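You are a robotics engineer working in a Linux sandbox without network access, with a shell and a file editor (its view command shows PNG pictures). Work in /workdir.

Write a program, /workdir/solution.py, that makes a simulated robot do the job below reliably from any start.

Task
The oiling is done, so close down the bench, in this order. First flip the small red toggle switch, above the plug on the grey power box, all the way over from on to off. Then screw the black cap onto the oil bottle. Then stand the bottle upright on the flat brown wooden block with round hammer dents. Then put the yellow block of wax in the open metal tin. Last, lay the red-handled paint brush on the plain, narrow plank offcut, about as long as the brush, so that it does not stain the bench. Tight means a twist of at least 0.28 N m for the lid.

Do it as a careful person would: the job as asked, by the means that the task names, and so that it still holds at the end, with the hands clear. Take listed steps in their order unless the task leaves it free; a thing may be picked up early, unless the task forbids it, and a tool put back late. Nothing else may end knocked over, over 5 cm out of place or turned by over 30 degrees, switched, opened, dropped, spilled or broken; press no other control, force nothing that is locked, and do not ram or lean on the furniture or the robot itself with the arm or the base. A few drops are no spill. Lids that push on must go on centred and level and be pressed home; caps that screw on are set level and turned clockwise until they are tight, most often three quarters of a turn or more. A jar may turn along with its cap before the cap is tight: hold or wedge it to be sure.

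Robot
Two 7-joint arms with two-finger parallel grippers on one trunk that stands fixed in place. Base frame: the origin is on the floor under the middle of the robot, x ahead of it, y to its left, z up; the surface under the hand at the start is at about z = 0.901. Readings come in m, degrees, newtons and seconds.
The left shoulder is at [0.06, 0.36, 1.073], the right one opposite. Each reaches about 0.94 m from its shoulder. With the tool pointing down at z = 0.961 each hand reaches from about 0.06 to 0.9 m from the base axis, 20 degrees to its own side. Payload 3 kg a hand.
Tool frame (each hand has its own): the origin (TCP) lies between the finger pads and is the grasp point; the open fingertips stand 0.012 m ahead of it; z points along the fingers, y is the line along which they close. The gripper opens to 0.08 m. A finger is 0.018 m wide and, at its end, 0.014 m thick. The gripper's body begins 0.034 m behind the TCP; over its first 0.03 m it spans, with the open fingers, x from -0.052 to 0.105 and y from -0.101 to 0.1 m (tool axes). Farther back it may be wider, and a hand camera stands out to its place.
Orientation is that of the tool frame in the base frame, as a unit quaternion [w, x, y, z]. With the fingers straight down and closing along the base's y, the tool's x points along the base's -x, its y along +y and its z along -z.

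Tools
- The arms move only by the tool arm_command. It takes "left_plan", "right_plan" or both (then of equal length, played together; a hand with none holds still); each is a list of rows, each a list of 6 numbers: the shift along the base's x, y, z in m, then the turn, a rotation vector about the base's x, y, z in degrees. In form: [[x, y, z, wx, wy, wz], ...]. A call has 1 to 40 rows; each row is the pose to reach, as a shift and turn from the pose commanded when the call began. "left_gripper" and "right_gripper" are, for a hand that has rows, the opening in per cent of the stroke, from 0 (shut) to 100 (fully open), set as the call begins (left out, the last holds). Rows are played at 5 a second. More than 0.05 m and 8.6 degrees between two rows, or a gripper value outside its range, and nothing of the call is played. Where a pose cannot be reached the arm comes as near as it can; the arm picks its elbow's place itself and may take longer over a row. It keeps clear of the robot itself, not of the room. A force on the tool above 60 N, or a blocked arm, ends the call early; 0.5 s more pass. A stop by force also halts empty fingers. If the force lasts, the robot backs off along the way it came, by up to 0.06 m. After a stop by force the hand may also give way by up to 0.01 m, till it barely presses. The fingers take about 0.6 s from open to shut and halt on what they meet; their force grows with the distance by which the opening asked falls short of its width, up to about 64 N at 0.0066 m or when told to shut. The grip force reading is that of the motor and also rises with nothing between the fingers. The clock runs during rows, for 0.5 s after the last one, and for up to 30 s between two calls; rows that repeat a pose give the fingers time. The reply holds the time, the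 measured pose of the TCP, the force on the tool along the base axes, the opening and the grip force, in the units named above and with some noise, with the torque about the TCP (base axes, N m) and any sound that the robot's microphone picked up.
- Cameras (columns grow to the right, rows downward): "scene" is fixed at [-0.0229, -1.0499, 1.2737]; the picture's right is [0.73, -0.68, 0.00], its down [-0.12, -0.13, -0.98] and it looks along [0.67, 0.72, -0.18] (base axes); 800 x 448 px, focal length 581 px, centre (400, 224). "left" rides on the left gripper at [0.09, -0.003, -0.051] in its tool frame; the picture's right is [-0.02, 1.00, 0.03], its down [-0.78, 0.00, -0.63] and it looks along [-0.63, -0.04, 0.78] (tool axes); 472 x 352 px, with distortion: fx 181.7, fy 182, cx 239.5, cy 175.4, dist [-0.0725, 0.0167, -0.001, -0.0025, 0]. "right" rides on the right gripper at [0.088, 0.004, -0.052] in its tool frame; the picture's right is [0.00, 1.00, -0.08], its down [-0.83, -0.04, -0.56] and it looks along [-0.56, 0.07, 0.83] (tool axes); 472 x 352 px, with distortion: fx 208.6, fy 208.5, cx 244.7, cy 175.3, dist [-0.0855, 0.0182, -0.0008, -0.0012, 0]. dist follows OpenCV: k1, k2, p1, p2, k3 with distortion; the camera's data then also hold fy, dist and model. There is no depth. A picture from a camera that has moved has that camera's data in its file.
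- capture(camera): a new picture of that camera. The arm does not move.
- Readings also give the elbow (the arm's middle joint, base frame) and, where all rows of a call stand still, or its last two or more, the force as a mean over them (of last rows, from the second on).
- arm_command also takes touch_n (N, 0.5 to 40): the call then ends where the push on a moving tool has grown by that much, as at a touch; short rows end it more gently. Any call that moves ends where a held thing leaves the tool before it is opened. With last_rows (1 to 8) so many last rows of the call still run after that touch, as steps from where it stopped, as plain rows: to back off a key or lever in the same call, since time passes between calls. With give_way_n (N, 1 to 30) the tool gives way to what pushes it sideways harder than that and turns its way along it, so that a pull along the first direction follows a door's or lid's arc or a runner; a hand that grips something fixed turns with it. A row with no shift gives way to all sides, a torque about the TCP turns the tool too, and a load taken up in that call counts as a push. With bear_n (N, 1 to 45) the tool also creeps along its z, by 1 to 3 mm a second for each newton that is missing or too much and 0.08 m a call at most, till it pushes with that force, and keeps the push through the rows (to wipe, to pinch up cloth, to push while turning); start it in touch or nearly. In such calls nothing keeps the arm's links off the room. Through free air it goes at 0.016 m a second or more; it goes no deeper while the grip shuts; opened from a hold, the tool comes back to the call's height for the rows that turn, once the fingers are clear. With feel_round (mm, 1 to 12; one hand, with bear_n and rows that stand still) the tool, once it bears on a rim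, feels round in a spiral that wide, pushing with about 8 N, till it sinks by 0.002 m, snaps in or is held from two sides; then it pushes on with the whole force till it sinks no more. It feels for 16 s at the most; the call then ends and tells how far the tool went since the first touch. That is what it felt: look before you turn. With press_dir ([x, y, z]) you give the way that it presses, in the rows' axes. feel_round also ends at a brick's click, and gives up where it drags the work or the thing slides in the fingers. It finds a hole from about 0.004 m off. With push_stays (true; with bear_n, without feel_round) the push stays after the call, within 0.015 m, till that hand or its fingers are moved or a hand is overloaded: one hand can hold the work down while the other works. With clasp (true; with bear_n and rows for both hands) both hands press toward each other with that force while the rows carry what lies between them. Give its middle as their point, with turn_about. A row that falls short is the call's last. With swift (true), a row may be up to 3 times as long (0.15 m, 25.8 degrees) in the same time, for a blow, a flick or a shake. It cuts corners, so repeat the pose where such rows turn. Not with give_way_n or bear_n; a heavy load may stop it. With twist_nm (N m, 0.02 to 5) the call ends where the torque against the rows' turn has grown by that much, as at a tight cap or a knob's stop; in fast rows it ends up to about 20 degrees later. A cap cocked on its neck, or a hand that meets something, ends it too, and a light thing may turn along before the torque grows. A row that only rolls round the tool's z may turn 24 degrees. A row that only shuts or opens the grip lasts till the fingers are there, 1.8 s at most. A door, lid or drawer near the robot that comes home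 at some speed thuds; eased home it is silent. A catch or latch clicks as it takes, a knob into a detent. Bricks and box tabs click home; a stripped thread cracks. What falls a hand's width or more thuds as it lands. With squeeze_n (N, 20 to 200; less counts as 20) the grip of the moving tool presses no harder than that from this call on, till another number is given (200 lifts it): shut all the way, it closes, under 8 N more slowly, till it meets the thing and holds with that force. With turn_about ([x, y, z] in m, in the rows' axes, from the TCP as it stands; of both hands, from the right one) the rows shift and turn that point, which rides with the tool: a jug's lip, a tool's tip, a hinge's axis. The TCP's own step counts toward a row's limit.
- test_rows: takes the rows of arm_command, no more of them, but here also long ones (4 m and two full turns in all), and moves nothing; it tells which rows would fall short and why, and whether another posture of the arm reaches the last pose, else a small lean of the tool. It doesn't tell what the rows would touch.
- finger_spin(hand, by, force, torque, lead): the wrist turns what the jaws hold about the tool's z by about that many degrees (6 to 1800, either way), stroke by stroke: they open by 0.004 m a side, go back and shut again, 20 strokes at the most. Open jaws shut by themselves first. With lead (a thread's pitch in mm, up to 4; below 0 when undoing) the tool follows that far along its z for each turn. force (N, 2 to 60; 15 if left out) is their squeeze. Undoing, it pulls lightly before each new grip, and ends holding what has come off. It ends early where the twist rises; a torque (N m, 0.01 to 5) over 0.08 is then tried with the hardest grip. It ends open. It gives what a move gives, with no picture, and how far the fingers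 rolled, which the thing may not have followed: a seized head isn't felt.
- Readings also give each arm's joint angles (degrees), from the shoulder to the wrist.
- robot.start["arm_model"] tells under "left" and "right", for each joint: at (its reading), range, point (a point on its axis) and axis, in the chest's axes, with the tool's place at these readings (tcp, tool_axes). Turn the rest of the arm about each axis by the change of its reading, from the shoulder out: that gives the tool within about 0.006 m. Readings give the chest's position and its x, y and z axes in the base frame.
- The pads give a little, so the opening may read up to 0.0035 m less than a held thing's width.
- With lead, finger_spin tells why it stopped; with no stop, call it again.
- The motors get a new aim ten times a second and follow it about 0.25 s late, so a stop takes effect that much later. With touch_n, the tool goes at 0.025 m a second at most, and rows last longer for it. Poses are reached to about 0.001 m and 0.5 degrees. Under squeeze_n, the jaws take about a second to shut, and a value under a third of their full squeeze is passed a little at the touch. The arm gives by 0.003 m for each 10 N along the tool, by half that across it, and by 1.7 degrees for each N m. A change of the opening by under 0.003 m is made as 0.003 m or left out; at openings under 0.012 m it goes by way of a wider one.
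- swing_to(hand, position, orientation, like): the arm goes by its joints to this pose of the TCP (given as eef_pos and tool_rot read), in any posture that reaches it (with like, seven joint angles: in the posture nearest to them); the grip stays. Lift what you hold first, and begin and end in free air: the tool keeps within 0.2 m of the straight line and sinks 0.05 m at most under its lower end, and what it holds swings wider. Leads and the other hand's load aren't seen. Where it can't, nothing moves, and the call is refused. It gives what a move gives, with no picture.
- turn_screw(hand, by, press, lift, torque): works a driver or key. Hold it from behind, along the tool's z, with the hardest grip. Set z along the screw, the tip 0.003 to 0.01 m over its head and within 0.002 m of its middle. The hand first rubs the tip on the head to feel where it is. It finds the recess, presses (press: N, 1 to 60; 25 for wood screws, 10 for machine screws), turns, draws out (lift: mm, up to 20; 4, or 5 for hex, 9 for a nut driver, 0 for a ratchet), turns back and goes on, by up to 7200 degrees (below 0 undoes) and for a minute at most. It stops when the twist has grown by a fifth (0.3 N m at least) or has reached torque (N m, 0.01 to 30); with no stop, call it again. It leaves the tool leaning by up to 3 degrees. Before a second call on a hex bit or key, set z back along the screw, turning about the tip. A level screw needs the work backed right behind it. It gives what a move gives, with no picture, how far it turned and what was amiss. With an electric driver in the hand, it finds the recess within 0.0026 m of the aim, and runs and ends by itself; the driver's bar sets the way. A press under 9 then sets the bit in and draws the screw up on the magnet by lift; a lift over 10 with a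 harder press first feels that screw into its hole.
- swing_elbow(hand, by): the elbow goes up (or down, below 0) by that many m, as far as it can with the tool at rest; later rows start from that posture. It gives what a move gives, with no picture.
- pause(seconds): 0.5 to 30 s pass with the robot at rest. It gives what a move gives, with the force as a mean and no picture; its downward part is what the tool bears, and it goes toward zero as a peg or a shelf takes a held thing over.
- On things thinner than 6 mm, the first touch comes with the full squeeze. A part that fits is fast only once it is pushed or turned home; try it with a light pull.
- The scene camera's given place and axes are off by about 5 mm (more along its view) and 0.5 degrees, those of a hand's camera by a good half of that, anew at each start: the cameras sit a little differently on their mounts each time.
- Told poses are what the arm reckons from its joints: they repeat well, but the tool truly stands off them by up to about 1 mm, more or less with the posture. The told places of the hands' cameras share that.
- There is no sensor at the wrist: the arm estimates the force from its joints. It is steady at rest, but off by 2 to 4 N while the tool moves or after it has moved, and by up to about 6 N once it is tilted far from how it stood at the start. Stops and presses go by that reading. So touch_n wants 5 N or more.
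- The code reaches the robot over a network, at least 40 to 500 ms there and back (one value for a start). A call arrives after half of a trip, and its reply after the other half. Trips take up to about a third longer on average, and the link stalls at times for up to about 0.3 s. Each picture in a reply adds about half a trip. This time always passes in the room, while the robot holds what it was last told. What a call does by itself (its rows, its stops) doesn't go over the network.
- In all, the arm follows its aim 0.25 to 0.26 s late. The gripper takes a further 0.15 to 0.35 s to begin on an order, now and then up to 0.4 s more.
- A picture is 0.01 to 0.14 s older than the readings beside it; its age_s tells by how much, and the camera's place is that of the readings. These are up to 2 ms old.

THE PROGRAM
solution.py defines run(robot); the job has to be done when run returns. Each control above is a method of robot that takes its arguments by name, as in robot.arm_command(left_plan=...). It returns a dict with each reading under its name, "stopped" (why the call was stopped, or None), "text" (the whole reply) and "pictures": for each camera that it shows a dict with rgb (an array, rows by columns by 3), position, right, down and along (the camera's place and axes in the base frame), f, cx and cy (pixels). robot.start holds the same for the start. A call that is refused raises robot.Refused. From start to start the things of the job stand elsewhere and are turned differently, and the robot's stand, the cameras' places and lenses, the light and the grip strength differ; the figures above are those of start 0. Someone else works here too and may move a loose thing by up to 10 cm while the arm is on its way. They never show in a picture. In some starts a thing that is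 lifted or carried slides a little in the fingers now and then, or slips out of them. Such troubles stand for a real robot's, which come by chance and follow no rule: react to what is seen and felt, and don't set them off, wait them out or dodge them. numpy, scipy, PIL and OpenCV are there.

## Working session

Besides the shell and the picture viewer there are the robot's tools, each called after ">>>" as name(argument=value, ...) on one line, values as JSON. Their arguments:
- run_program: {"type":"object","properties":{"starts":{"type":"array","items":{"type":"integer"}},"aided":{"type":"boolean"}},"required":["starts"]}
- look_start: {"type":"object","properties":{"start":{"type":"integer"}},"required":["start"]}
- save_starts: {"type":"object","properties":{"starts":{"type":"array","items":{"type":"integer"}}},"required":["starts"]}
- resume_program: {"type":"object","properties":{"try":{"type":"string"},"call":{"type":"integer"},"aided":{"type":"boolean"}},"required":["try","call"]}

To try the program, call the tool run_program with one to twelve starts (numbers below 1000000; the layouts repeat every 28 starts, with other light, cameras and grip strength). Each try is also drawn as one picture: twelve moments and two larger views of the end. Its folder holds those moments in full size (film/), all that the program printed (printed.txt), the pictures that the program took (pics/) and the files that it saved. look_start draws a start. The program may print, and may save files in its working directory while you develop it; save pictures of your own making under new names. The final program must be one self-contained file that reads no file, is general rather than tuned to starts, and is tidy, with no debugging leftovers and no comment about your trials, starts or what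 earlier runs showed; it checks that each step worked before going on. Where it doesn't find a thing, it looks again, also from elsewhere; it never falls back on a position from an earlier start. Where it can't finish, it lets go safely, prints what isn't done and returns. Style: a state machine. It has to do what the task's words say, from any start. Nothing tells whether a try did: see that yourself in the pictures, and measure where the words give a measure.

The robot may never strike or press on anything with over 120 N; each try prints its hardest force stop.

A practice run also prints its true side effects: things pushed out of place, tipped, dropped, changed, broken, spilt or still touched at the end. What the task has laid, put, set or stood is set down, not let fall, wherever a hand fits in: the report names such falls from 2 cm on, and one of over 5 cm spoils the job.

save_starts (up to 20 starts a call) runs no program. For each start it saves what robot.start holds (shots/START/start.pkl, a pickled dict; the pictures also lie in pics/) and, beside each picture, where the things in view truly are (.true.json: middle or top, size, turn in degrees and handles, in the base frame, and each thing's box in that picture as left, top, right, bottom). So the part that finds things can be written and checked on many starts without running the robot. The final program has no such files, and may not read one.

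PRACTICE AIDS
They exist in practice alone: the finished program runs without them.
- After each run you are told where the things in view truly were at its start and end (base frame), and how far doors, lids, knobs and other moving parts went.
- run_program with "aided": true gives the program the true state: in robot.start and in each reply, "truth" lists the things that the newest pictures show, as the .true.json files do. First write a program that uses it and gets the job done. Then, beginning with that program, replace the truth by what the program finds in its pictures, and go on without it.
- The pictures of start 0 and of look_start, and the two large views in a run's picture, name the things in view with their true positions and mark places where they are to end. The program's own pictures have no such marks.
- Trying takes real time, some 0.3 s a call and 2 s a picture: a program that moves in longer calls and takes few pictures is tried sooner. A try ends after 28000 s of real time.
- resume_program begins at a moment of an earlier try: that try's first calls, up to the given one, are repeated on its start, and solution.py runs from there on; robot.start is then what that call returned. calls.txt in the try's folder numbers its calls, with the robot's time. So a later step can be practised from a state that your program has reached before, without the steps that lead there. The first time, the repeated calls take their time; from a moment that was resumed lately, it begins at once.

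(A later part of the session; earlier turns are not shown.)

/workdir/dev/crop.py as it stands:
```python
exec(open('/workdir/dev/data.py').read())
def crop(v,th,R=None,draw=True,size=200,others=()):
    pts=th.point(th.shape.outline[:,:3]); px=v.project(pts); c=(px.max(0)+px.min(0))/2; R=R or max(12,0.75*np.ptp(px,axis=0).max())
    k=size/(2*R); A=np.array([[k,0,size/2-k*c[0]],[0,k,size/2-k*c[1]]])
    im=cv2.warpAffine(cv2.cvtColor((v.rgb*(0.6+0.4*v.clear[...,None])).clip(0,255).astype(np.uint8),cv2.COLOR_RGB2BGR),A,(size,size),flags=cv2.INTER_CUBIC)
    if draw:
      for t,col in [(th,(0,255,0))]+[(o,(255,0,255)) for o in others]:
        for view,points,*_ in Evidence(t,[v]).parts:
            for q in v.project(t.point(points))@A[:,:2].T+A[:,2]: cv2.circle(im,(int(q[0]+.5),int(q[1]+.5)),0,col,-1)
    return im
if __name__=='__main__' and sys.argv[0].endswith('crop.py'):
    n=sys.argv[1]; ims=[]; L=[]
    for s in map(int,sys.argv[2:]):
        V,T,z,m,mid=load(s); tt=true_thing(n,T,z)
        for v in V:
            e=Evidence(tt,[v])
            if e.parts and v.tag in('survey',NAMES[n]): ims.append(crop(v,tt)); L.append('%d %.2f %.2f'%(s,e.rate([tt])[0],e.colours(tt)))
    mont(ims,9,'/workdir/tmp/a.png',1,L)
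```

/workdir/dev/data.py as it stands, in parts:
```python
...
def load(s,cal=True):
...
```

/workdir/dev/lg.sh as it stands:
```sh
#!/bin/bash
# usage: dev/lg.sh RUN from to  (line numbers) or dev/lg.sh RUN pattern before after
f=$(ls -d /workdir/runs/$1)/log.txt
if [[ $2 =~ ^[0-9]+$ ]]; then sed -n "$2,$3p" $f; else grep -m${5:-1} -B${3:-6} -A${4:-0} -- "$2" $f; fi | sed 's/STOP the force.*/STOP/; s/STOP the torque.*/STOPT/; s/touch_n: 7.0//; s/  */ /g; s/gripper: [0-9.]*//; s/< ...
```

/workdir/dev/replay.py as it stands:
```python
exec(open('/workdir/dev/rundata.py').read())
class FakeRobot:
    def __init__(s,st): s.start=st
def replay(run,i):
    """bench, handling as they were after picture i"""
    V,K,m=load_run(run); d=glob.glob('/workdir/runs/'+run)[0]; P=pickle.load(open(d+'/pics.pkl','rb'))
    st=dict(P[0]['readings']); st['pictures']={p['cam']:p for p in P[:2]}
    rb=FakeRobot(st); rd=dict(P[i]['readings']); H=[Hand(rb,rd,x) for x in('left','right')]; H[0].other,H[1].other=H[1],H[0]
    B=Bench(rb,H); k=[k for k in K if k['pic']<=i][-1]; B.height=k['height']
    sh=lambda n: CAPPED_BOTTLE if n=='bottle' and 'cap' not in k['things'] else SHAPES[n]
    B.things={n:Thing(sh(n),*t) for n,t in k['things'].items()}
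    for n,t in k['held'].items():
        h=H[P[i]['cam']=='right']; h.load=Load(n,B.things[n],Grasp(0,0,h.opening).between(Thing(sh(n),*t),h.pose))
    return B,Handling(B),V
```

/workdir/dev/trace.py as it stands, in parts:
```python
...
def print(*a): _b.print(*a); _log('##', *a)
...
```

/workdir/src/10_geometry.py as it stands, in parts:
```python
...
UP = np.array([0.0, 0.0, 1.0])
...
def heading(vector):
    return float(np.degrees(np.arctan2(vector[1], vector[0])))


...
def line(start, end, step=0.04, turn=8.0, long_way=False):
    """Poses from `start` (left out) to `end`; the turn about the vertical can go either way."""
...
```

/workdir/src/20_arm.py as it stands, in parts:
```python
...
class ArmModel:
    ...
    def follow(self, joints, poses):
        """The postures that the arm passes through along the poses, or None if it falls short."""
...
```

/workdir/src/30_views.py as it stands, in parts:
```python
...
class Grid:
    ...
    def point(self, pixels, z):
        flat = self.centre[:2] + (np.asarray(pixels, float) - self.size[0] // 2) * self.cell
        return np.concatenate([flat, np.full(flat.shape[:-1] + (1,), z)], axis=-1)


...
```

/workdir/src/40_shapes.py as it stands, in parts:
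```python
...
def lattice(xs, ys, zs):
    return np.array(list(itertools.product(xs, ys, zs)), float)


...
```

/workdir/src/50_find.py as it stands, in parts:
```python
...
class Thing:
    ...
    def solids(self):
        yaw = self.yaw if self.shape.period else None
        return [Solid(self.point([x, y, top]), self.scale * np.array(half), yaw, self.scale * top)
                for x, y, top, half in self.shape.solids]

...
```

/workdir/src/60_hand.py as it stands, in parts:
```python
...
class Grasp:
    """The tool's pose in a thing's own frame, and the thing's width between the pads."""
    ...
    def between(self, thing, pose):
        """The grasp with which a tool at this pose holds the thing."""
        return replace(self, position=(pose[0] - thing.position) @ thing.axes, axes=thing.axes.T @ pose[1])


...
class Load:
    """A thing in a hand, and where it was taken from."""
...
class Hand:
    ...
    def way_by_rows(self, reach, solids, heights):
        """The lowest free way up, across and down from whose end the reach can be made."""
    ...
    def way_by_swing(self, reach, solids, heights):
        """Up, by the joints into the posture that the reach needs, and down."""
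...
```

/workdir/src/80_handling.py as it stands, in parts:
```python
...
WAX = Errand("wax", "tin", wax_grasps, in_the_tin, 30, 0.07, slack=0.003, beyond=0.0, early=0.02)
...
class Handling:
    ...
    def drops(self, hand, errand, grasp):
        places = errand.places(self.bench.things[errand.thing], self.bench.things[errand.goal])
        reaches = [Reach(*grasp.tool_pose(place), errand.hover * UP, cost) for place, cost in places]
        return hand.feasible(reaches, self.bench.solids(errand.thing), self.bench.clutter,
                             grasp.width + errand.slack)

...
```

>>> run_program(starts=[2,4,8,10,11,13,14,15,16,21,23,26], aided=true)

```text
start 2: the program ran to its end; ended at 87 s after 57 calls; force stops 0; side effects: none; picture: runs/015_start2/film.png
truly, at the start (base frame, m): power switch middle [0.961, 0.222, 1.101], turned to 24.9 degrees (shut -25.0, open 25.0); linseed oil bottle middle [0.54, 0.3, 0.979], turned 122.0 degrees; striking block middle [0.504, 0.446, 0.907], turned -164.0 degrees; beeswax block middle [0.561, 0.131, 0.907], turned -28.0 degrees; open tin middle [0.842, 0.477, 0.926], turned 65.0 degrees; paint brush middle [0.754, 0.159, 0.903], turned -3.0 degrees; wood offcut middle [0.357, 0.337, 0.913], turned -71.0 degrees; oak peg middle [0.611, 0.499, 0.907], turned -48.0 degrees
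truly, at the end (base frame, m): power switch middle [0.961, 0.222, 1.089], turned to -25.0 degrees (shut -25.0, open 25.0); linseed oil bottle middle [0.541, 0.3, 0.979], turned 122.0 degrees; striking block middle [0.504, 0.446, 0.907], turned -164.0 degrees; beeswax block middle [0.561, 0.131, 0.907], turned -28.0 degrees; open tin middle [0.842, 0.477, 0.926], turned 65.0 degrees; paint brush middle [0.754, 0.159, 0.903], turned -3.0 degrees; wood offcut middle [0.357, 0.337, 0.913], turned -71.0 degrees
truly, parts that move: power switch turns from -25 (shut) to 25 (open) degrees: 24.9 at the start, -25 to 24.9 on the way, -25 at the end; second timber screw slides from 0 (shut) to 35 (open) mm: 0 at the start, 0 to 0 on the way, 0 at the end; first timber screw slides from 0 (shut) to 35 (open) mm: 0 at the start, 0 to 0 on the way, 0 at the end; vice jaw slides from -70 (shut) to 49 (open) mm: -0 at the start, -0 to -0 on the way, -0 at the end; square lock nut turns from 0 (shut) to 180 (open) degrees: 180 at the start, 180 to 180 on the way, 180 at the end; vice handle turns from 0 (shut) to 360 (open) degrees: -0 at the start, -0 to -0 on the way, -0 at the end
SEAT_CAP: the fingers met something over the cap
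SEAT_CAP: the fingers met something over the cap
Not done: put the cap on the bottle; screw the cap tight; stand the bottle on the block; put the wax in the tin; lay the brush on the offcut

start 4: the program ran to its end; ended at 282 s after 183 calls; force stops 0; side effects: none; picture: runs/015_start4/film.png
truly, at the start (base frame, m): power switch middle [0.992, 0.202, 1.106], turned to 24.9 degrees (shut -25.0, open 25.0); linseed oil bottle middle [0.409, 0.302, 0.983], turned -174.0 degrees; striking block middle [0.452, 0.513, 0.912], turned -152.0 degrees; beeswax block middle [0.646, 0.214, 0.911], turned 110.0 degrees; open tin middle [0.826, 0.454, 0.93], turned 30.0 degrees; paint brush middle [0.784, 0.149, 0.908], turned 1.0 degrees; wood offcut middle [0.336, 0.156, 0.916], turned -163.0 degrees; oak peg middle [0.621, 0.502, 0.911], turned -47.0 degrees; lid middle [0.545, 0.242, 0.907], turned -54.0 degrees
truly, at the end (base frame, m): power switch middle [0.992, 0.202, 1.093], turned to -25.0 degrees (shut -25.0, open 25.0); linseed oil bottle middle [0.451, 0.516, 1.008], turned 141.0 degrees; striking block middle [0.452, 0.513, 0.912], turned -152.0 degrees; beeswax block middle [0.828, 0.457, 0.933], turned 79.0 degrees; open tin middle [0.828, 0.456, 0.93], turned 30.0 degrees; paint brush middle [0.337, 0.158, 0.942], turned 13.0 degrees; wood offcut middle [0.336, 0.156, 0.916], turned -163.0 degrees; lid middle [0.451, 0.516, 1.088], turned -169.0 degrees
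truly, parts that move: power switch turns from -25 (shut) to 25 (open) degrees: 24.9 at the start, -25 to 24.9 on the way, -25 at the end; second timber screw slides from 0 (shut) to 35 (open) mm: 0 at the start, 0 to 0 on the way, 0 at the end; vice jaw slides from -70 (shut) to 49 (open) mm: -0 at the start, -0 to -0 on the way, -0 at the end; vice handle turns from 0 (shut) to 360 (open) degrees: -0 at the start, -0 to -0 on the way, -0 at the end; square lock nut turns from 0 (shut) to 180 (open) degrees: 180 at the start, 180 to 180 on the way, 180 at the end; bolt drawer slides from 0 (shut) to 330 (open) mm: 0 at the start, 0 to 0 on the way, 0 at the end; first timber screw slides from 0 (shut) to 35 (open) mm: 0 at the start, 0 to 0 on the way, 0 at the end
LAY_BRUSH: the brush does not come to rest at the offcut
All done.

start 8: the program ran to its end; ended at 272 s after 163 calls; force stops 1, the hardest at 60 N; side effects: none; picture: runs/015_start8/film.png
truly, at the start (base frame, m): power switch middle [0.793, -0.664, 1.109], turned to 24.9 degrees (shut -25.0, open 25.0); linseed oil bottle middle [0.543, -0.265, 0.987], turned -64.0 degrees; striking block middle [0.578, -0.002, 0.915], turned 135.0 degrees; beeswax block middle [0.644, -0.36, 0.915], turned -125.0 degrees; open tin middle [0.891, -0.432, 0.934], turned -165.0 degrees; paint brush middle [0.565, -0.505, 0.911], turned -41.0 degrees; wood offcut middle [0.434, -0.189, 0.92], turned 44.0 degrees; lid middle [0.502, -0.331, 0.911], turned -44.0 degrees; vice jaw middle [0.518, -0.611, 0.836], slid to -0.0 (shut -0.07, open 0.049)
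truly, at the end (base frame, m): power switch middle [0.793, -0.664, 1.096], turned to -25.0 degrees (shut -25.0, open 25.0); linseed oil bottle middle [0.579, -0.001, 1.011], turned -40.0 degrees; striking block middle [0.578, -0.002, 0.915], turned 135.0 degrees; beeswax block middle [0.897, -0.427, 0.936], turned -155.0 degrees; open tin middle [0.896, -0.427, 0.934], turned -167.0 degrees; paint brush middle [0.533, -0.258, 0.911], turned -136.0 degrees; wood offcut middle [0.434, -0.189, 0.92], turned 44.0 degrees
truly, parts that move: power switch turns from -25 (shut) to 25 (open) degrees: 24.9 at the start, -25 to 24.9 on the way, -25 at the end; vice jaw slides from -70 (shut) to 49 (open) mm: -0 at the start, -0 to -0 on the way, -0 at the end; vice handle turns from 0 (shut) to 360 (open) degrees: -0 at the start, -0 to -0 on the way, -0 at the end; square lock nut turns from 0 (shut) to 180 (open) degrees: 180 at the start, 180 to 180 on the way, 180 at the end; bolt drawer slides from 0 (shut) to 330 (open) mm: 0 at the start, 0 to 0 on the way, 0 at the end; second timber screw slides from 0 (shut) to 35 (open) mm: 0 at the start, 0 to 0 on the way, 0 at the end
TIGHTEN_CAP: it found no way there; nothing moved
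LAY_BRUSH: the offcut is not where it was
RECOVER: the brush slipped out of the fingers
Not done: lay the brush on the offcut

start 10: the program ran to its end; ended at 214 s after 132 calls; force stops 0; side effects: none; picture: runs/015_start10/film.png
truly, at the start (base frame, m): power switch middle [0.857, -0.607, 1.107], turned to 24.9 degrees (shut -25.0, open 25.0); linseed oil bottle middle [0.662, -0.212, 0.985], turned 117.0 degrees; striking block middle [0.777, -0.077, 0.913], turned -32.0 degrees; beeswax block middle [0.727, -0.274, 0.913], turned 58.0 degrees; open tin middle [0.929, -0.303, 0.932], turned -104.0 degrees; paint brush middle [0.667, -0.484, 0.909], turned -44.0 degrees; wood offcut middle [0.535, -0.038, 0.919], turned 24.0 degrees
truly, at the end (base frame, m): power switch middle [0.857, -0.607, 1.094], turned to -25.0 degrees (shut -25.0, open 25.0); linseed oil bottle middle [0.778, -0.074, 1.01], turned -4.0 degrees; striking block middle [0.777, -0.077, 0.913], turned -32.0 degrees; beeswax block middle [0.934, -0.305, 0.934], turned 12.0 degrees; open tin middle [0.934, -0.305, 0.932], turned -101.0 degrees; paint brush middle [0.536, -0.038, 0.945], turned 24.0 degrees; wood offcut middle [0.535, -0.038, 0.919], turned 24.0 degrees
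truly, parts that move: power switch turns from -25 (shut) to 25 (open) degrees: 24.9 at the start, -25 to 24.9 on the way, -25 at the end; vice jaw slides from -70 (shut) to 49 (open) mm: -0 at the start, -0 to -0 on the way, -0 at the end; vice handle turns from 0 (shut) to 360 (open) degrees: -0 at the start, -0 to -0 on the way, -0 at the end; square lock nut turns from 0 (shut) to 180 (open) degrees: 180 at the start, 180 to 180 on the way, 180 at the end; bolt drawer slides from 0 (shut) to 330 (open) mm: 0 at the start, 0 to 0 on the way, 0 at the end; second timber screw slides from 0 (shut) to 35 (open) mm: 0 at the start, 0 to 0 on the way, 0 at the end; first timber screw slides from 0 (shut) to 35 (open) mm: 0 at the start, 0 to 0 on the way, 0 at the end
All done.

start 11: the program ran to its end; ended at 285 s after 185 calls; force stops 0; side effects: none; picture: runs/015_start11/film.png
truly, at the start (base frame, m): power switch middle [0.811, -0.635, 1.108], turned to 24.9 degrees (shut -25.0, open 25.0); linseed oil bottle middle [0.617, -0.297, 0.986], turned -6.0 degrees; striking block middle [0.656, -0.141, 0.915], turned -35.0 degrees; beeswax block middle [0.433, -0.305, 0.914], turned 76.0 degrees; open tin middle [0.796, -0.3, 0.933], turned -18.0 degrees; paint brush middle [0.648, -0.575, 0.91], turned 140.0 degrees; wood offcut middle [0.523, -0.036, 0.919], turned -129.0 degrees; lid middle [0.523, -0.334, 0.91], turned -65.0 degrees
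truly, at the end (base frame, m): power switch middle [0.811, -0.635, 1.096], turned to -25.0 degrees (shut -25.0, open 25.0); linseed oil bottle middle [0.655, -0.141, 1.012], turned -35.0 degrees; striking block middle [0.656, -0.141, 0.915], turned -35.0 degrees; beeswax block middle [0.797, -0.301, 0.935], turned 31.0 degrees; open tin middle [0.797, -0.301, 0.933], turned -19.0 degrees; paint brush middle [0.648, -0.576, 0.91], turned 141.0 degrees; wood offcut middle [0.523, -0.036, 0.919], turned -129.0 degrees
truly, parts that move: power switch turns from -25 (shut) to 25 (open) degrees: 24.9 at the start, -25 to 24.9 on the way, -25 at the end; vice jaw slides from -70 (shut) to 49 (open) mm: -0 at the start, -0 to -0 on the way, -0 at the end; vice handle turns from 0 (shut) to 360 (open) degrees: -0 at the start, -0 to -0 on the way, -0 at the end; square lock nut turns from 0 (shut) to 180 (open) degrees: 180 at the start, 180 to 180 on the way, 180 at the end; second timber screw slides from 0 (shut) to 35 (open) mm: 0 at the start, 0 to 0 on the way, 0 at the end; first timber screw slides from 0 (shut) to 35 (open) mm: 0 at the start, 0 to 0 on the way, 0 at the end
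STOW_WAX: there is no free way to the work
LAY_BRUSH: the offcut is not where it was
LAY_BRUSH: the offcut is not where it was
Not done: lay the brush on the offcut

start 13: the program ran to its end; ended at 190 s after 128 calls; force stops 0; side effects: none; picture: runs/015_start13/film.png
truly, at the start (base frame, m): power switch middle [0.712, -0.679, 1.109], turned to 24.9 degrees (shut -25.0, open 25.0); linseed oil bottle middle [0.556, -0.244, 0.986], turned 129.0 degrees; striking block middle [0.587, 0.052, 0.915], turned -144.0 degrees; beeswax block middle [0.541, -0.403, 0.914], turned 36.0 degrees; open tin middle [0.747, -0.141, 0.934], turned 130.0 degrees; paint brush middle [0.544, -0.547, 0.911], turned -53.0 degrees; wood offcut middle [0.357, -0.069, 0.92], turned 38.0 degrees
truly, at the end (base frame, m): power switch middle [0.712, -0.679, 1.096], turned to -25.0 degrees (shut -25.0, open 25.0); linseed oil bottle middle [0.584, 0.053, 1.011], turned 84.0 degrees; striking block middle [0.587, 0.052, 0.915], turned -144.0 degrees; beeswax block middle [0.542, -0.401, 0.914], turned 34.0 degrees; open tin middle [0.747, -0.141, 0.934], turned 130.0 degrees; paint brush middle [0.544, -0.547, 0.911], turned -53.0 degrees; wood offcut middle [0.357, -0.069, 0.92], turned 38.0 degrees
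truly, parts that move: power switch turns from -25 (shut) to 25 (open) degrees: 24.9 at the start, -25 to 24.9 on the way, -25 at the end; vice jaw slides from -70 (shut) to 49 (open) mm: -0 at the start, -0 to -0 on the way, -0 at the end; square lock nut turns from 0 (shut) to 180 (open) degrees: 180 at the start, 180 to 180 on the way, 180 at the end; vice handle turns from 0 (shut) to 360 (open) degrees: -0 at the start, -0 to -0 on the way, -0 at the end
STOW_WAX: there is no free way to the work
STOW_WAX: there is no free way to the work
Not done: put the wax in the tin; lay the brush on the offcut

start 14: the program ran to its end; ended at 251 s after 160 calls; force stops 0; side effects: none; picture: runs/015_start14/film.png
truly, at the start (base frame, m): power switch middle [0.851, -0.524, 1.109], turned to 24.9 degrees (shut -25.0, open 25.0); linseed oil bottle middle [0.623, -0.158, 0.987], turned 25.0 degrees; striking block middle [0.669, 0.064, 0.916], turned -92.0 degrees; beeswax block middle [0.657, -0.266, 0.915], turned -131.0 degrees; open tin middle [0.858, -0.242, 0.934], turned 155.0 degrees; paint brush middle [0.654, -0.42, 0.911], turned -45.0 degrees; wood offcut middle [0.451, -0.016, 0.92], turned 154.0 degrees
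truly, at the end (base frame, m): power switch middle [0.851, -0.524, 1.096], turned to -25.0 degrees (shut -25.0, open 25.0); linseed oil bottle middle [0.668, 0.063, 1.013], turned -35.0 degrees; striking block middle [0.669, 0.064, 0.916], turned -92.0 degrees; beeswax block middle [0.656, -0.264, 0.915], turned -133.0 degrees; open tin middle [0.858, -0.242, 0.934], turned 155.0 degrees; paint brush middle [0.654, -0.42, 0.911], turned -45.0 degrees; wood offcut middle [0.451, -0.016, 0.92], turned 154.0 degrees
truly, parts that move: power switch turns from -25 (shut) to 25 (open) degrees: 24.9 at the start, -25 to 24.9 on the way, -25 at the end; vice jaw slides from -70 (shut) to 49 (open) mm: -0 at the start, -0 to -0 on the way, -0 at the end; vice handle turns from 0 (shut) to 360 (open) degrees: -0 at the start, -0 to -0 on the way, -0 at the end; square lock nut turns from 0 (shut) to 180 (open) degrees: 180 at the start, 180 to 180 on the way, 180 at the end; bolt drawer slides from 0 (shut) to 330 (open) mm: 0 at the start, 0 to 0 on the way, 0 at the end; second timber screw slides from 0 (shut) to 35 (open) mm: 0 at the start, 0 to 0 on the way, 0 at the end
STOW_WAX: the fingers met something over the wax
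STOW_WAX: there is no free way to the work
Not done: put the wax in the tin; lay the brush on the offcut

start 15: the program ran to its end; ended at 198 s after 119 calls; force stops 0; side effects: none; picture: runs/015_start15/film.png
truly, at the start (base frame, m): power switch middle [0.887, -0.386, 1.109], turned to 24.9 degrees (shut -25.0, open 25.0); linseed oil bottle middle [0.609, -0.022, 0.986], turned 133.0 degrees; striking block middle [0.763, 0.093, 0.915], turned -34.0 degrees; beeswax block middle [0.701, -0.084, 0.914], turned 53.0 degrees; open tin middle [0.912, -0.058, 0.933], turned -135.0 degrees; paint brush middle [0.688, -0.281, 0.911], turned -46.0 degrees; wood offcut middle [0.518, 0.146, 0.918], turned 168.0 degrees; battery charger plug middle [0.887, -0.386, 1.017], turned -130.0 degrees; lid middle [0.555, -0.154, 0.91], turned -56.0 degrees
truly, at the end (base frame, m): power switch middle [0.887, -0.386, 1.096], turned to -25.0 degrees (shut -25.0, open 25.0); linseed oil bottle middle [0.763, 0.094, 1.012], turned 12.0 degrees; striking block middle [0.763, 0.093, 0.915], turned -34.0 degrees; beeswax block middle [0.914, -0.062, 0.935], turned 8.0 degrees; open tin middle [0.914, -0.062, 0.933], turned -136.0 degrees; paint brush middle [0.518, 0.146, 0.943], turned -12.0 degrees; wood offcut middle [0.517, 0.144, 0.918], turned 169.0 degrees
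truly, parts that move: power switch turns from -25 (shut) to 25 (open) degrees: 24.9 at the start, -25 to 24.9 on the way, -25 at the end; vice jaw slides from -70 (shut) to 49 (open) mm: -0 at the start, -0 to -0 on the way, -0 at the end; vice handle turns from 0 (shut) to 360 (open) degrees: -0 at the start, -0 to -0 on the way, -0 at the end; square lock nut turns from 0 (shut) to 180 (open) degrees: 180 at the start, 180 to 180 on the way, 180 at the end; second timber screw slides from 0 (shut) to 35 (open) mm: 0 at the start, 0 to 0 on the way, 0 at the end; bolt drawer slides from 0 (shut) to 330 (open) mm: 0 at the start, 0 to 0 on the way, 0 at the end
All done.

start 16: the program ran to its end; ended at 333 s after 204 calls; force stops 0; side effects: none; picture: runs/015_start16/film.png
truly, at the start (base frame, m): power switch middle [0.83, -0.575, 1.098], turned to 24.9 degrees (shut -25.0, open 25.0); linseed oil bottle middle [0.615, -0.173, 0.976], turned -176.0 degrees; striking block middle [0.744, 0.02, 0.905], turned 169.0 degrees; beeswax block middle [0.706, -0.257, 0.904], turned 106.0 degrees; open tin middle [0.922, -0.32, 0.923], turned -61.0 degrees; paint brush middle [0.653, -0.438, 0.9], turned -52.0 degrees; wood offcut middle [0.531, 0.04, 0.909], turned -128.0 degrees
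truly, at the end (base frame, m): power switch middle [0.83, -0.575, 1.085], turned to -25.0 degrees (shut -25.0, open 25.0); linseed oil bottle middle [0.744, 0.02, 1.003], turned 154.0 degrees; striking block middle [0.744, 0.02, 0.905], turned 169.0 degrees; beeswax block middle [0.927, -0.319, 0.929], turned 0.0 degrees; open tin middle [0.923, -0.319, 0.923], turned -60.0 degrees; paint brush middle [0.532, 0.04, 0.935], turned 51.0 degrees; wood offcut middle [0.531, 0.04, 0.909], turned -128.0 degrees
truly, parts that move: power switch turns from -25 (shut) to 25 (open) degrees: 24.9 at the start, -25 to 24.9 on the way, -25 at the end; vice jaw slides from -70 (shut) to 49 (open) mm: -0 at the start, -0 to -0 on the way, -0 at the end; vice handle turns from 0 (shut) to 360 (open) degrees: -0 at the start, -0 to -0 on the way, -0 at the end; square lock nut turns from 0 (shut) to 180 (open) degrees: 180 at the start, 180 to 180 on the way, 180 at the end; second timber screw slides from 0 (shut) to 35 (open) mm: 0 at the start, 0 to 0 on the way, 0 at the end
STOW_WAX: it found no way there; nothing moved
LAY_BRUSH: the offcut is not where it was
All done.

start 21: the program ran to its end; ended at 204 s after 120 calls; force stops 0; side effects: none; picture: runs/015_start21/film.png
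truly, at the start (base frame, m): power switch middle [0.949, 0.237, 1.115], turned to 24.9 degrees (shut -25.0, open 25.0); linseed oil bottle middle [0.496, 0.308, 0.993], turned 129.0 degrees; striking block middle [0.361, 0.524, 0.921], turned -175.0 degrees; beeswax block middle [0.596, 0.251, 0.921], turned 82.0 degrees; open tin middle [0.768, 0.486, 0.94], turned -176.0 degrees; paint brush middle [0.75, 0.169, 0.917], turned 8.0 degrees; wood offcut middle [0.33, 0.228, 0.926], turned 36.0 degrees; lid middle [0.513, 0.2, 0.917], turned 54.0 degrees
truly, at the end (base frame, m): power switch middle [0.949, 0.237, 1.102], turned to -25.0 degrees (shut -25.0, open 25.0); linseed oil bottle middle [0.362, 0.524, 1.018], turned 96.0 degrees; striking block middle [0.361, 0.524, 0.921], turned -175.0 degrees; beeswax block middle [0.595, 0.251, 0.921], turned 80.0 degrees; open tin middle [0.768, 0.486, 0.94], turned -176.0 degrees; paint brush middle [0.75, 0.169, 0.917], turned 8.0 degrees; wood offcut middle [0.33, 0.228, 0.926], turned 36.0 degrees; lid middle [0.362, 0.524, 1.097], turned -56.0 degrees
truly, parts that move: power switch turns from -25 (shut) to 25 (open) degrees: 24.9 at the start, -25 to 24.9 on the way, -25 at the end; second timber screw slides from 0 (shut) to 35 (open) mm: 0 at the start, 0 to 0 on the way, 0 at the end; vice jaw slides from -70 (shut) to 49 (open) mm: -0 at the start, -0 to -0 on the way, -0 at the end; vice handle turns from 0 (shut) to 360 (open) degrees: -0 at the start, -0 to -0 on the way, -0 at the end; square lock nut turns from 0 (shut) to 180 (open) degrees: 180 at the start, 180 to 180 on the way, 180 at the end
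STOW_WAX: there is no free way to the work
STOW_WAX: there is no free way to the work
Not done: put the wax in the tin; lay the brush on the offcut

start 23: the program ran to its end; ended at 174 s after 105 calls; force stops 0; side effects: none; picture: runs/015_start23/film.png
truly, at the start (base frame, m): power switch middle [0.802, -0.642, 1.108], turned to 24.9 degrees (shut -25.0, open 25.0); linseed oil bottle middle [0.678, -0.284, 0.986], turned -179.0 degrees; striking block middle [0.734, -0.122, 0.915], turned 62.0 degrees; beeswax block middle [0.615, -0.389, 0.914], turned 38.0 degrees; open tin middle [0.879, -0.402, 0.933], turned 112.0 degrees; paint brush middle [0.623, -0.506, 0.91], turned -51.0 degrees; wood offcut middle [0.529, -0.145, 0.919], turned -50.0 degrees
truly, at the end (base frame, m): power switch middle [0.802, -0.642, 1.095], turned to -25.0 degrees (shut -25.0, open 25.0); linseed oil bottle middle [0.736, -0.123, 1.013], turned -154.0 degrees; striking block middle [0.734, -0.122, 0.915], turned 62.0 degrees; beeswax block middle [0.615, -0.389, 0.914], turned 38.0 degrees; open tin middle [0.879, -0.402, 0.933], turned 112.0 degrees; paint brush middle [0.623, -0.506, 0.91], turned -51.0 degrees; wood offcut middle [0.529, -0.145, 0.919], turned -50.0 degrees
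truly, parts that move: power switch turns from -25 (shut) to 25 (open) degrees: 24.9 at the start, -25 to 24.9 on the way, -25 at the end; vice jaw slides from -70 (shut) to 49 (open) mm: -0 at the start, -0 to -0 on the way, -0 at the end; vice handle turns from 0 (shut) to 360 (open) degrees: -0 at the start, -0 to -0 on the way, -0 at the end; square lock nut turns from 0 (shut) to 180 (open) degrees: 180 at the start, 180 to 180 on the way, 180 at the end; second timber screw slides from 0 (shut) to 35 (open) mm: 0 at the start, 0 to 0 on the way, 0 at the end
STOW_WAX: the fingers met something over the wax
STOW_WAX: the fingers met something over the wax
Not done: put the wax in the tin; lay the brush on the offcut

start 26: the program ran to its end; ended at 208 s after 122 calls; force stops 0; side effects: none; picture: runs/015_start26/film.png
truly, at the start (base frame, m): power switch middle [0.808, -0.638, 1.106], turned to 24.9 degrees (shut -25.0, open 25.0); linseed oil bottle middle [0.678, -0.323, 0.983], turned -143.0 degrees; striking block middle [0.736, -0.067, 0.911], turned 81.0 degrees; beeswax block middle [0.521, -0.247, 0.911], turned 62.0 degrees; open tin middle [0.852, -0.301, 0.93], turned -65.0 degrees; paint brush middle [0.618, -0.51, 0.908], turned -40.0 degrees; wood offcut middle [0.497, -0.123, 0.917], turned 61.0 degrees; lid middle [0.552, -0.361, 0.907], turned -100.0 degrees; vice jaw middle [0.538, -0.564, 0.833], slid to -0.0 (shut -0.07, open 0.049)
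truly, at the end (base frame, m): power switch middle [0.808, -0.638, 1.093], turned to -25.0 degrees (shut -25.0, open 25.0); linseed oil bottle middle [0.735, -0.066, 1.007], turned -174.0 degrees; striking block middle [0.736, -0.067, 0.911], turned 81.0 degrees; beeswax block middle [0.523, -0.247, 0.911], turned 63.0 degrees; open tin middle [0.852, -0.301, 0.93], turned -65.0 degrees; paint brush middle [0.618, -0.51, 0.908], turned -40.0 degrees; wood offcut middle [0.497, -0.123, 0.917], turned 61.0 degrees
truly, parts that move: power switch turns from -25 (shut) to 25 (open) degrees: 24.9 at the start, -25 to 24.9 on the way, -25 at the end; vice jaw slides from -70 (shut) to 49 (open) mm: -0 at the start, -0 to -0 on the way, -0 at the end; vice handle turns from 0 (shut) to 360 (open) degrees: -0 at the start, -0 to -0 on the way, -0 at the end; square lock nut turns from 0 (shut) to 180 (open) degrees: 180 at the start, 180 to 180 on the way, 180 at the end; bolt drawer slides from 0 (shut) to 330 (open) mm: 0 at the start, 0 to 0 on the way, 0 at the end; second timber screw slides from 0 (shut) to 35 (open) mm: 0 at the start, 0 to 0 on the way, 0 at the end
STOW_WAX: there is no free way to the work
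STOW_WAX: there is no free way to the work
Not done: put the wax in the tin; lay the brush on the offcut
```

```bash
cd /workdir; grep -h END runs/015_start{4,8,10,11,15,16}/log.txt | cut -c1-45; G="refine\|yellow\|follow"; dev/lg.sh 015_start2 "##" 4; dev/lg.sh 015_start23 "##" 4;  dev/lg.sh 015_start4 "##" 4| grep -v $G; echo; dev/lg.sh 015_start8 "## REC" 3| grep -v $G; dev/lg.sh 015_start8 "## TIG" 3 | grep -v $G; for s in 13 21 26; do dev/lg.sh 015_start$s "## STOW" 3 | grep -v $G; done; dev/lg.sh 015_start11 "## LAY" 26 | grep "snap\|locate"
```

```text
END [('beeswax block', 35, [0.903, 0.962]), (
END [('beeswax block', 36, [0.907, 0.964]), (
END [('beeswax block', 36, [0.905, 0.963]), (
END [('beeswax block', 35, [0.906, 0.964]), (
END [('beeswax block', 37, [0.906, 0.964]), (
END [('beeswax block', 52, [0.896, 0.962]), (
 locate cap True [582.8 231. 894.1] yaw0 s0.56 true [581. 229. 903.] yaw-45.0
30 t44 l go n1 p583.4,231.2,978.4 o54.3 F-1,-1,-1 Mz0.10 q3,5,11,127,-1,48,-15  
31 t46 l feel<pick_up<seat_cap n11 p582.6,230.8,946.9 o54.3 F0,0,1 Mz-0.01 q STOP
32 t48 l move<pick_up<seat_cap n2 p582.9,231.4,979.3 o54.3 F-1,-1,-0 Mz-0.02 q 
## SEAT_CAP: the fingers met something over the cap
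 locate wax True [ 614.2 -390.2 902.7] yaw37 s0.54 true [ 615. -389. 914.] yaw38.0
78 t131 r go n1 p597.0,-403.9,993.6 o62.4 F0,2,2 Mz-0.02 q-4,-1,-2,138,36,30,107  
79 t133 r feel<pick_up<deliver n11 p596.9,-404.0,957.7 o62.4 F-0,-0,3 Mz0.09 q STOP
80 t134 r move<pick_up<deliver n2 p596.6,-403.0,993.8 o62.4 F-0,0,1 Mz0.02 q 
## STOW_WAX: the fingers met something over the wax
 grasp [-77.5 0.7 16.2] [ 0.1 -14.9 0.1] held [447. 153.8 988.9] yaw13 s0.34 true [444. 153. 999.] yaw12.0
 locate offcut True [337.6 157.1 897.4] yaw17 s0.54 true [336. 156. 916.] yaw-163.0
141 t215 r go n3 p371.4,137.4,1004.8 o30.4 F1,1,-0 Mz-0.06 q-13,30,80,120,-53,56,81 
142 t216 r feel<set_down<deliver n24 p370.4,137.6,1004.4 o30.4 F2,0,-1 Mz-0.03 q 
## LAY_BRUSH: the brush does not come to rest at the offcut

 grasp [-38.1 -0.2 14.9] [ 1.1 -0.1 179.9] held [ 502.8 -262. 1142.6] yaw-136 s0.39 true [ 504. -260. 1148.] yaw-136.0
## LAY_BRUSH: the offcut is not where it was
161 t270 r move<rise<clear_hands n2 p529.5,-235.1,1206.9 o0.0 F0,1,-1 Mz-0.21 q STOP the held thing left the tool; the commanded pose HEARD thud
## RECOVER: the brush slipped out of the fingers
71 snap#19 r lift_by_cap<seat_cap
72 t116 l go<travel<hold_bottle n1 p330.0,499.6,1300.2 o80.0 F-0,0,2 Mz-0.09 q27,-52,-28,121,-22,106,3  
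## TIGHTEN_CAP: it found no way there; nothing moved
90 t132 r feel<pick_up<deliver n12 p524.6,-411.4,931.4 o62.4 F0,1,1 Mz0.13 q 
91 t133 r grip<pick_up<deliver n1 p524.7,-411.4,930.6 o39.2 F-0,1,0 Mz0.04 q squeeze_n: 30,  
92 t135 r move<pick_up<deliver n4 p524.1,-412.7,1001.9 o39.2 F2,2,-1 Mz0.11 q 
## STOW_WAX: there is no free way to the work
82 t142 l feel<pick_up<deliver n11 p592.7,228.1,929.8 o61.6 F-1,-0,1 Mz0.16 q 
83 t144 l grip<pick_up<deliver n1 p592.7,228.0,929.9 o39.9 F-1,-0,1 Mz0.15 q squeeze_n: 30,  
84 t145 l move<pick_up<deliver n4 p591.9,228.4,999.8 o39.9 F0,-0,-2 Mz0.11 q 
## STOW_WAX: there is no free way to the work
84 t142 r feel<pick_up<deliver n11 p511.5,-265.3,928.5 o52.5 F-1,1,1 Mz0.11 q 
85 t144 r grip<pick_up<deliver n1 p511.4,-265.3,928.6 o39.2 F-1,1,1 Mz0.11 q squeeze_n: 30,  
86 t146 r move<pick_up<deliver n4 p512.0,-265.8,998.8 o39.2 F-1,2,-0 Mz0.09 q 
## STOW_WAX: there is no free way to the work
127 snap#37 r carry<set_down<deliver<lay_brush
129 snap#38 r carry<set_down<deliver<lay_brush
131 snap#39 r carry<set_down<deliver<lay_brush
133 snap#40 r carry<set_down<deliver<lay_brush
135 snap#41 r carry<set_down<deliver<lay_brush
137 snap#42 r carry<set_down<deliver<lay_brush
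```

```bash
cd /workdir && grep -n "STOP" runs/015_start8/log.txt | grep -v "changed by as\|torque grew" | cut -c1-200; dev/lg.sh 015_start8 "## TIG" 0 22 | grep "hold_bottle" ; cat > tmp/q.py <<'E'
exec(open('/workdir/dev/replay.py').read())
np.set_printoptions(precision=3)
import re
def lastpic(run,pat):
    L=open('/workdir/runs/'+run+'/log.txt').read(); return int(re.findall(r'snap#(\d+)',L[:L.index(pat)])[-1])
for run,z,n in(('015_start2',0.9469,'bottle'),('015_start23',0.9577,'charger'),('015_start14',None,'charger')):
    i=lastpic(run,'##'); B,W,V=replay(run,i); h=B.hands[V[i].cam=='right']; p,ax=h.pose
    L=open('/workdir/runs/'+run+'/log.txt').read(); p=np.array(re.findall(r'feel<\S+ n\d+ p(\S+)',L[:L.index('##')])[-1].split(','),float)/1e3
    t=B.things[n]; print(run,i,'yaw',heading(-ax[:,0]),'z axis',ax[:,2],'h',p[2]-B.height)
    if n=='bottle':
        for hh in(0.105,0.135,0.168): print(hh,(t.point(hh*UP)-p)@ax)
    else: print((t.point(lattice((-.075,.075),(-.075,.075),[.046]))-p)@ax); print('wax',(B.things['wax'].position-p)@ax)
E
python tmp/q.py;  python dev/rundata.py 015_start11:37,38,39,41 015_start23:19 015_start2:14
```

```text
11:24 t33 r move<switch_off n8 p784.9,-655.2,1112.7 o10.0 F-0,2,3 Mz-0.30 q touch_n: 40 STOP the force on the tool passed its limit at 60 N ( HEARD click
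169:161 t270 r move<rise<clear_hands n2 p529.5,-235.1,1206.9 o0.0 F0,1,-1 Mz-0.21 q  STOP the held thing left the tool; the commanded pose HEARD thud
103 t164 l go<travel<hold_bottle n21 p480.5,-256.7,1065.0 o80.0 F-0,-1,1 Mz0.07 q-61,-56,106,102,-54,22,118  
104 t166 l move<hold_bottle<tighten_cap n5 p538.3,-266.0,1055.6 o80.0 F-2,-2,1 Mz0.11 q 
105 t167 l grip<hold_bottle<tighten_cap n1 p539.0,-265.3,1055.6 o63.1 F-0,-0,1 Mz-0.07 q squeeze_n: 200,  
015_start2 14 yaw -29.907100930978704 z axis [-0.001 -0.002 -1.   ] h 0.052831323604056846
0.105 [ 0.073  0.04  -0.052]
0.135 [ 0.073  0.04  -0.082]
0.168 [ 0.073  0.04  -0.115]
015_start23 20 yaw -141.59860388456858 z axis [ 0.332  0.262 -0.906] h 0.05502913294264844
[[0.002 0.046 0.011]
 [0.138 0.04  0.075]
 [0.008 0.196 0.014]
 [0.144 0.19  0.077]]
wax [-0.003 -0.     0.059]
015_start14 22 yaw 48.09143345263192 z axis [ 0.142  0.155 -0.978] h 0.03499594574568843
[[ 0.042 -0.048 -0.02 ]
 [-0.104 -0.043  0.011]
 [ 0.038 -0.198 -0.019]
 [-0.109 -0.193  0.013]]
wax [-0.013  0.001  0.039]
```

View /workdir/tmp/a.png

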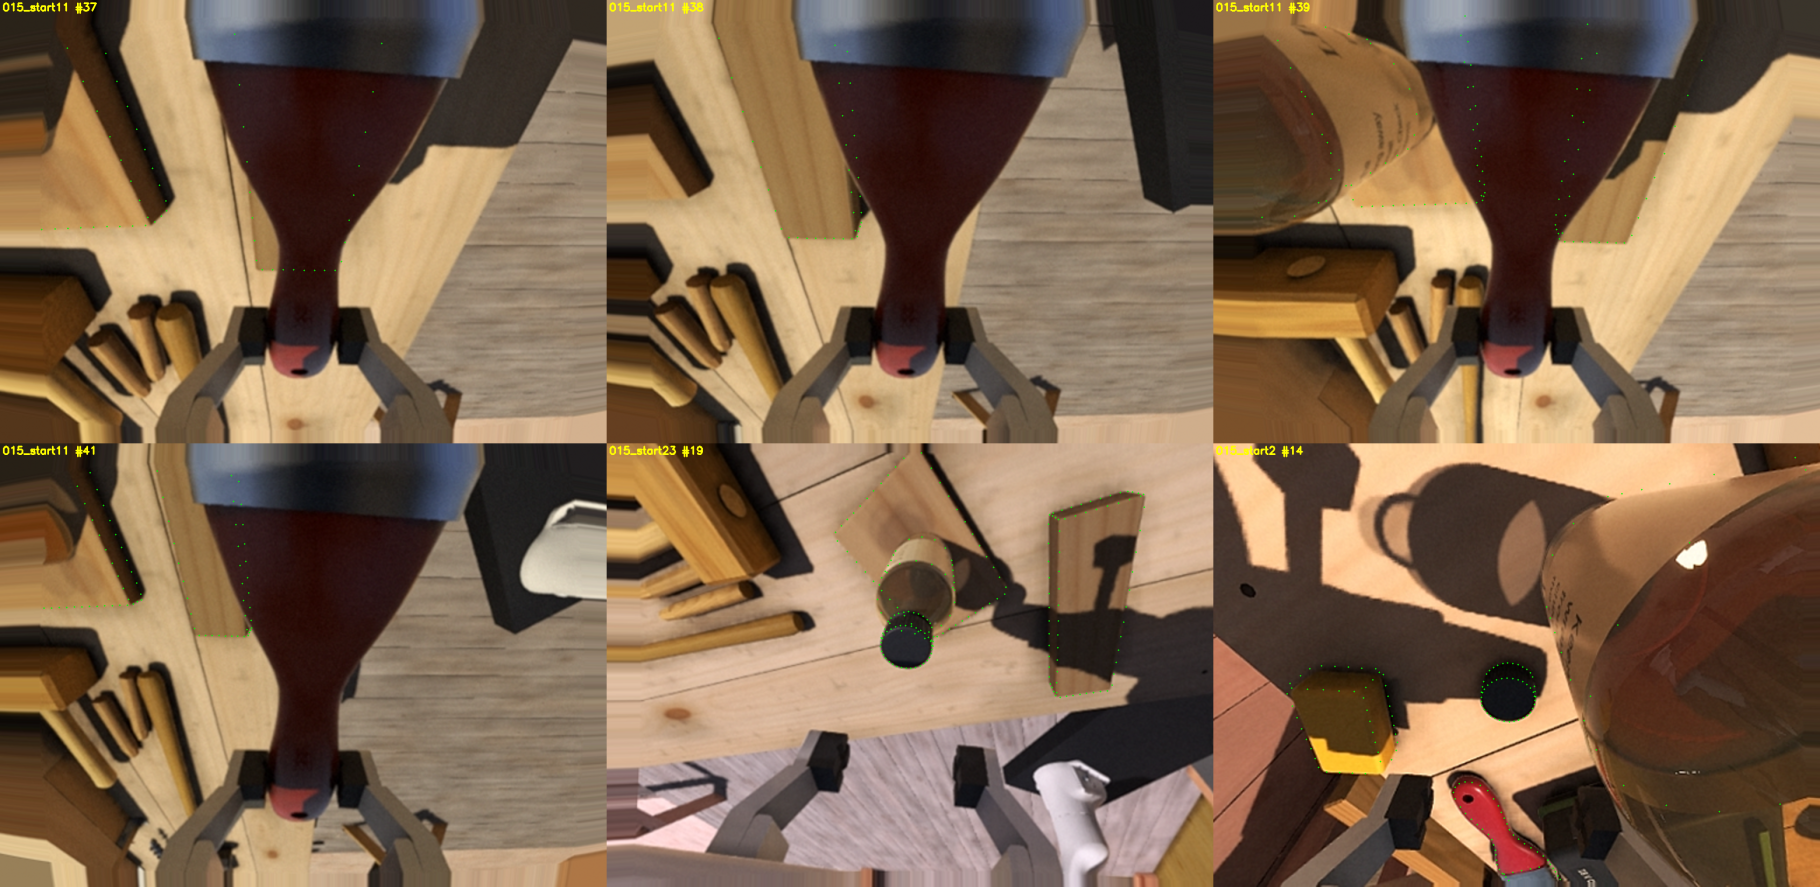

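```bash
cd /workdir && dev/lg.sh 015_start14 "##" 4 | head -3; cat >> dev/replay.py <<'E'
import re
def before(run,pat):
    """state at the last picture before a log pattern, with the joints and pose of the last move"""
    L=open('/workdir/runs/'+run+'/log.txt').read(); L=L[:L.index(pat)]; i=int(re.findall(r'snap#(\d+)',L)[-1])
    B,W,V=replay(run,i); return B,W,V,B.hands[V[i].cam=='right'],i
def desc(axes): return '%4d/%3d'%(heading(np.cross(axes[:,1],UP)),np.degrees(np.arcsin(-axes[2,0])))
E
cat > tmp/q.py <<'E'
exec(open('/workdir/dev/replay.py').read())
np.set_printoptions(precision=0)
for s in (13,21,26,11):
    B,W,V,h,i=before('015_start%d'%s,'## STOW'); p,ax=h.pose; w=B.things['wax']
    h.load=Load('wax',w,Grasp(0,0,0.04).between(w,(p-0.07*UP,ax)))
    print(s,desc(ax),h.joints)
    D=W.drops(h,WAX,h.load.grasp); S=B.solids()+B.clutter; H=B.height+np.array([0,.11,.17,.235,.3,.37])
    for r in D[:14:2]:
        print('  ',desc(r.axes),'%.1f'%r.cost,r.posture,bool(h.way_by_rows(r,S,H)),bool(h.way_by_swing(r,S,H)),[h.model.follow(h.joints,line((p+.1*UP,ax),r.hover,long_way=l)) is not None for l in(0,1)])
E
python tmp/q.py; grep -h "swing" runs/01[45]*/calls.txt | cut -c1-150 | head
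```

```text
 locate wax True [ 657. -265.5 904.9] yaw49 s0.41 true [ 657. -266. 915.] yaw-131.0
127 t196 r go n1 p644.1,-280.1,1003.0 o53.2 F0,1,2 Mz-0.30 q0,8,6,122,11,42,-50  
128 t199 r feel<pick_up<deliver n11 p644.1,-281.5,939.9 o53.2 F0,1,2 Mz-0.12 q STOP
13   36/ 11 [  0. -12.  -9. 146.  11.  38. -53.]
21  -98/-24 [ 15.   8.   6. 120. -29.  61. -62.]
26   61/ 12 [ -3. -12.  12. 146.  19.  40. -66.]
11   76/  0 [ -1. -25.   7. 157.   4.  48. -74.]
73 115.2 s swing_to
69 110.3 s swing_to
59 89.3 s swing_to
86 131.7 s swing_to
```

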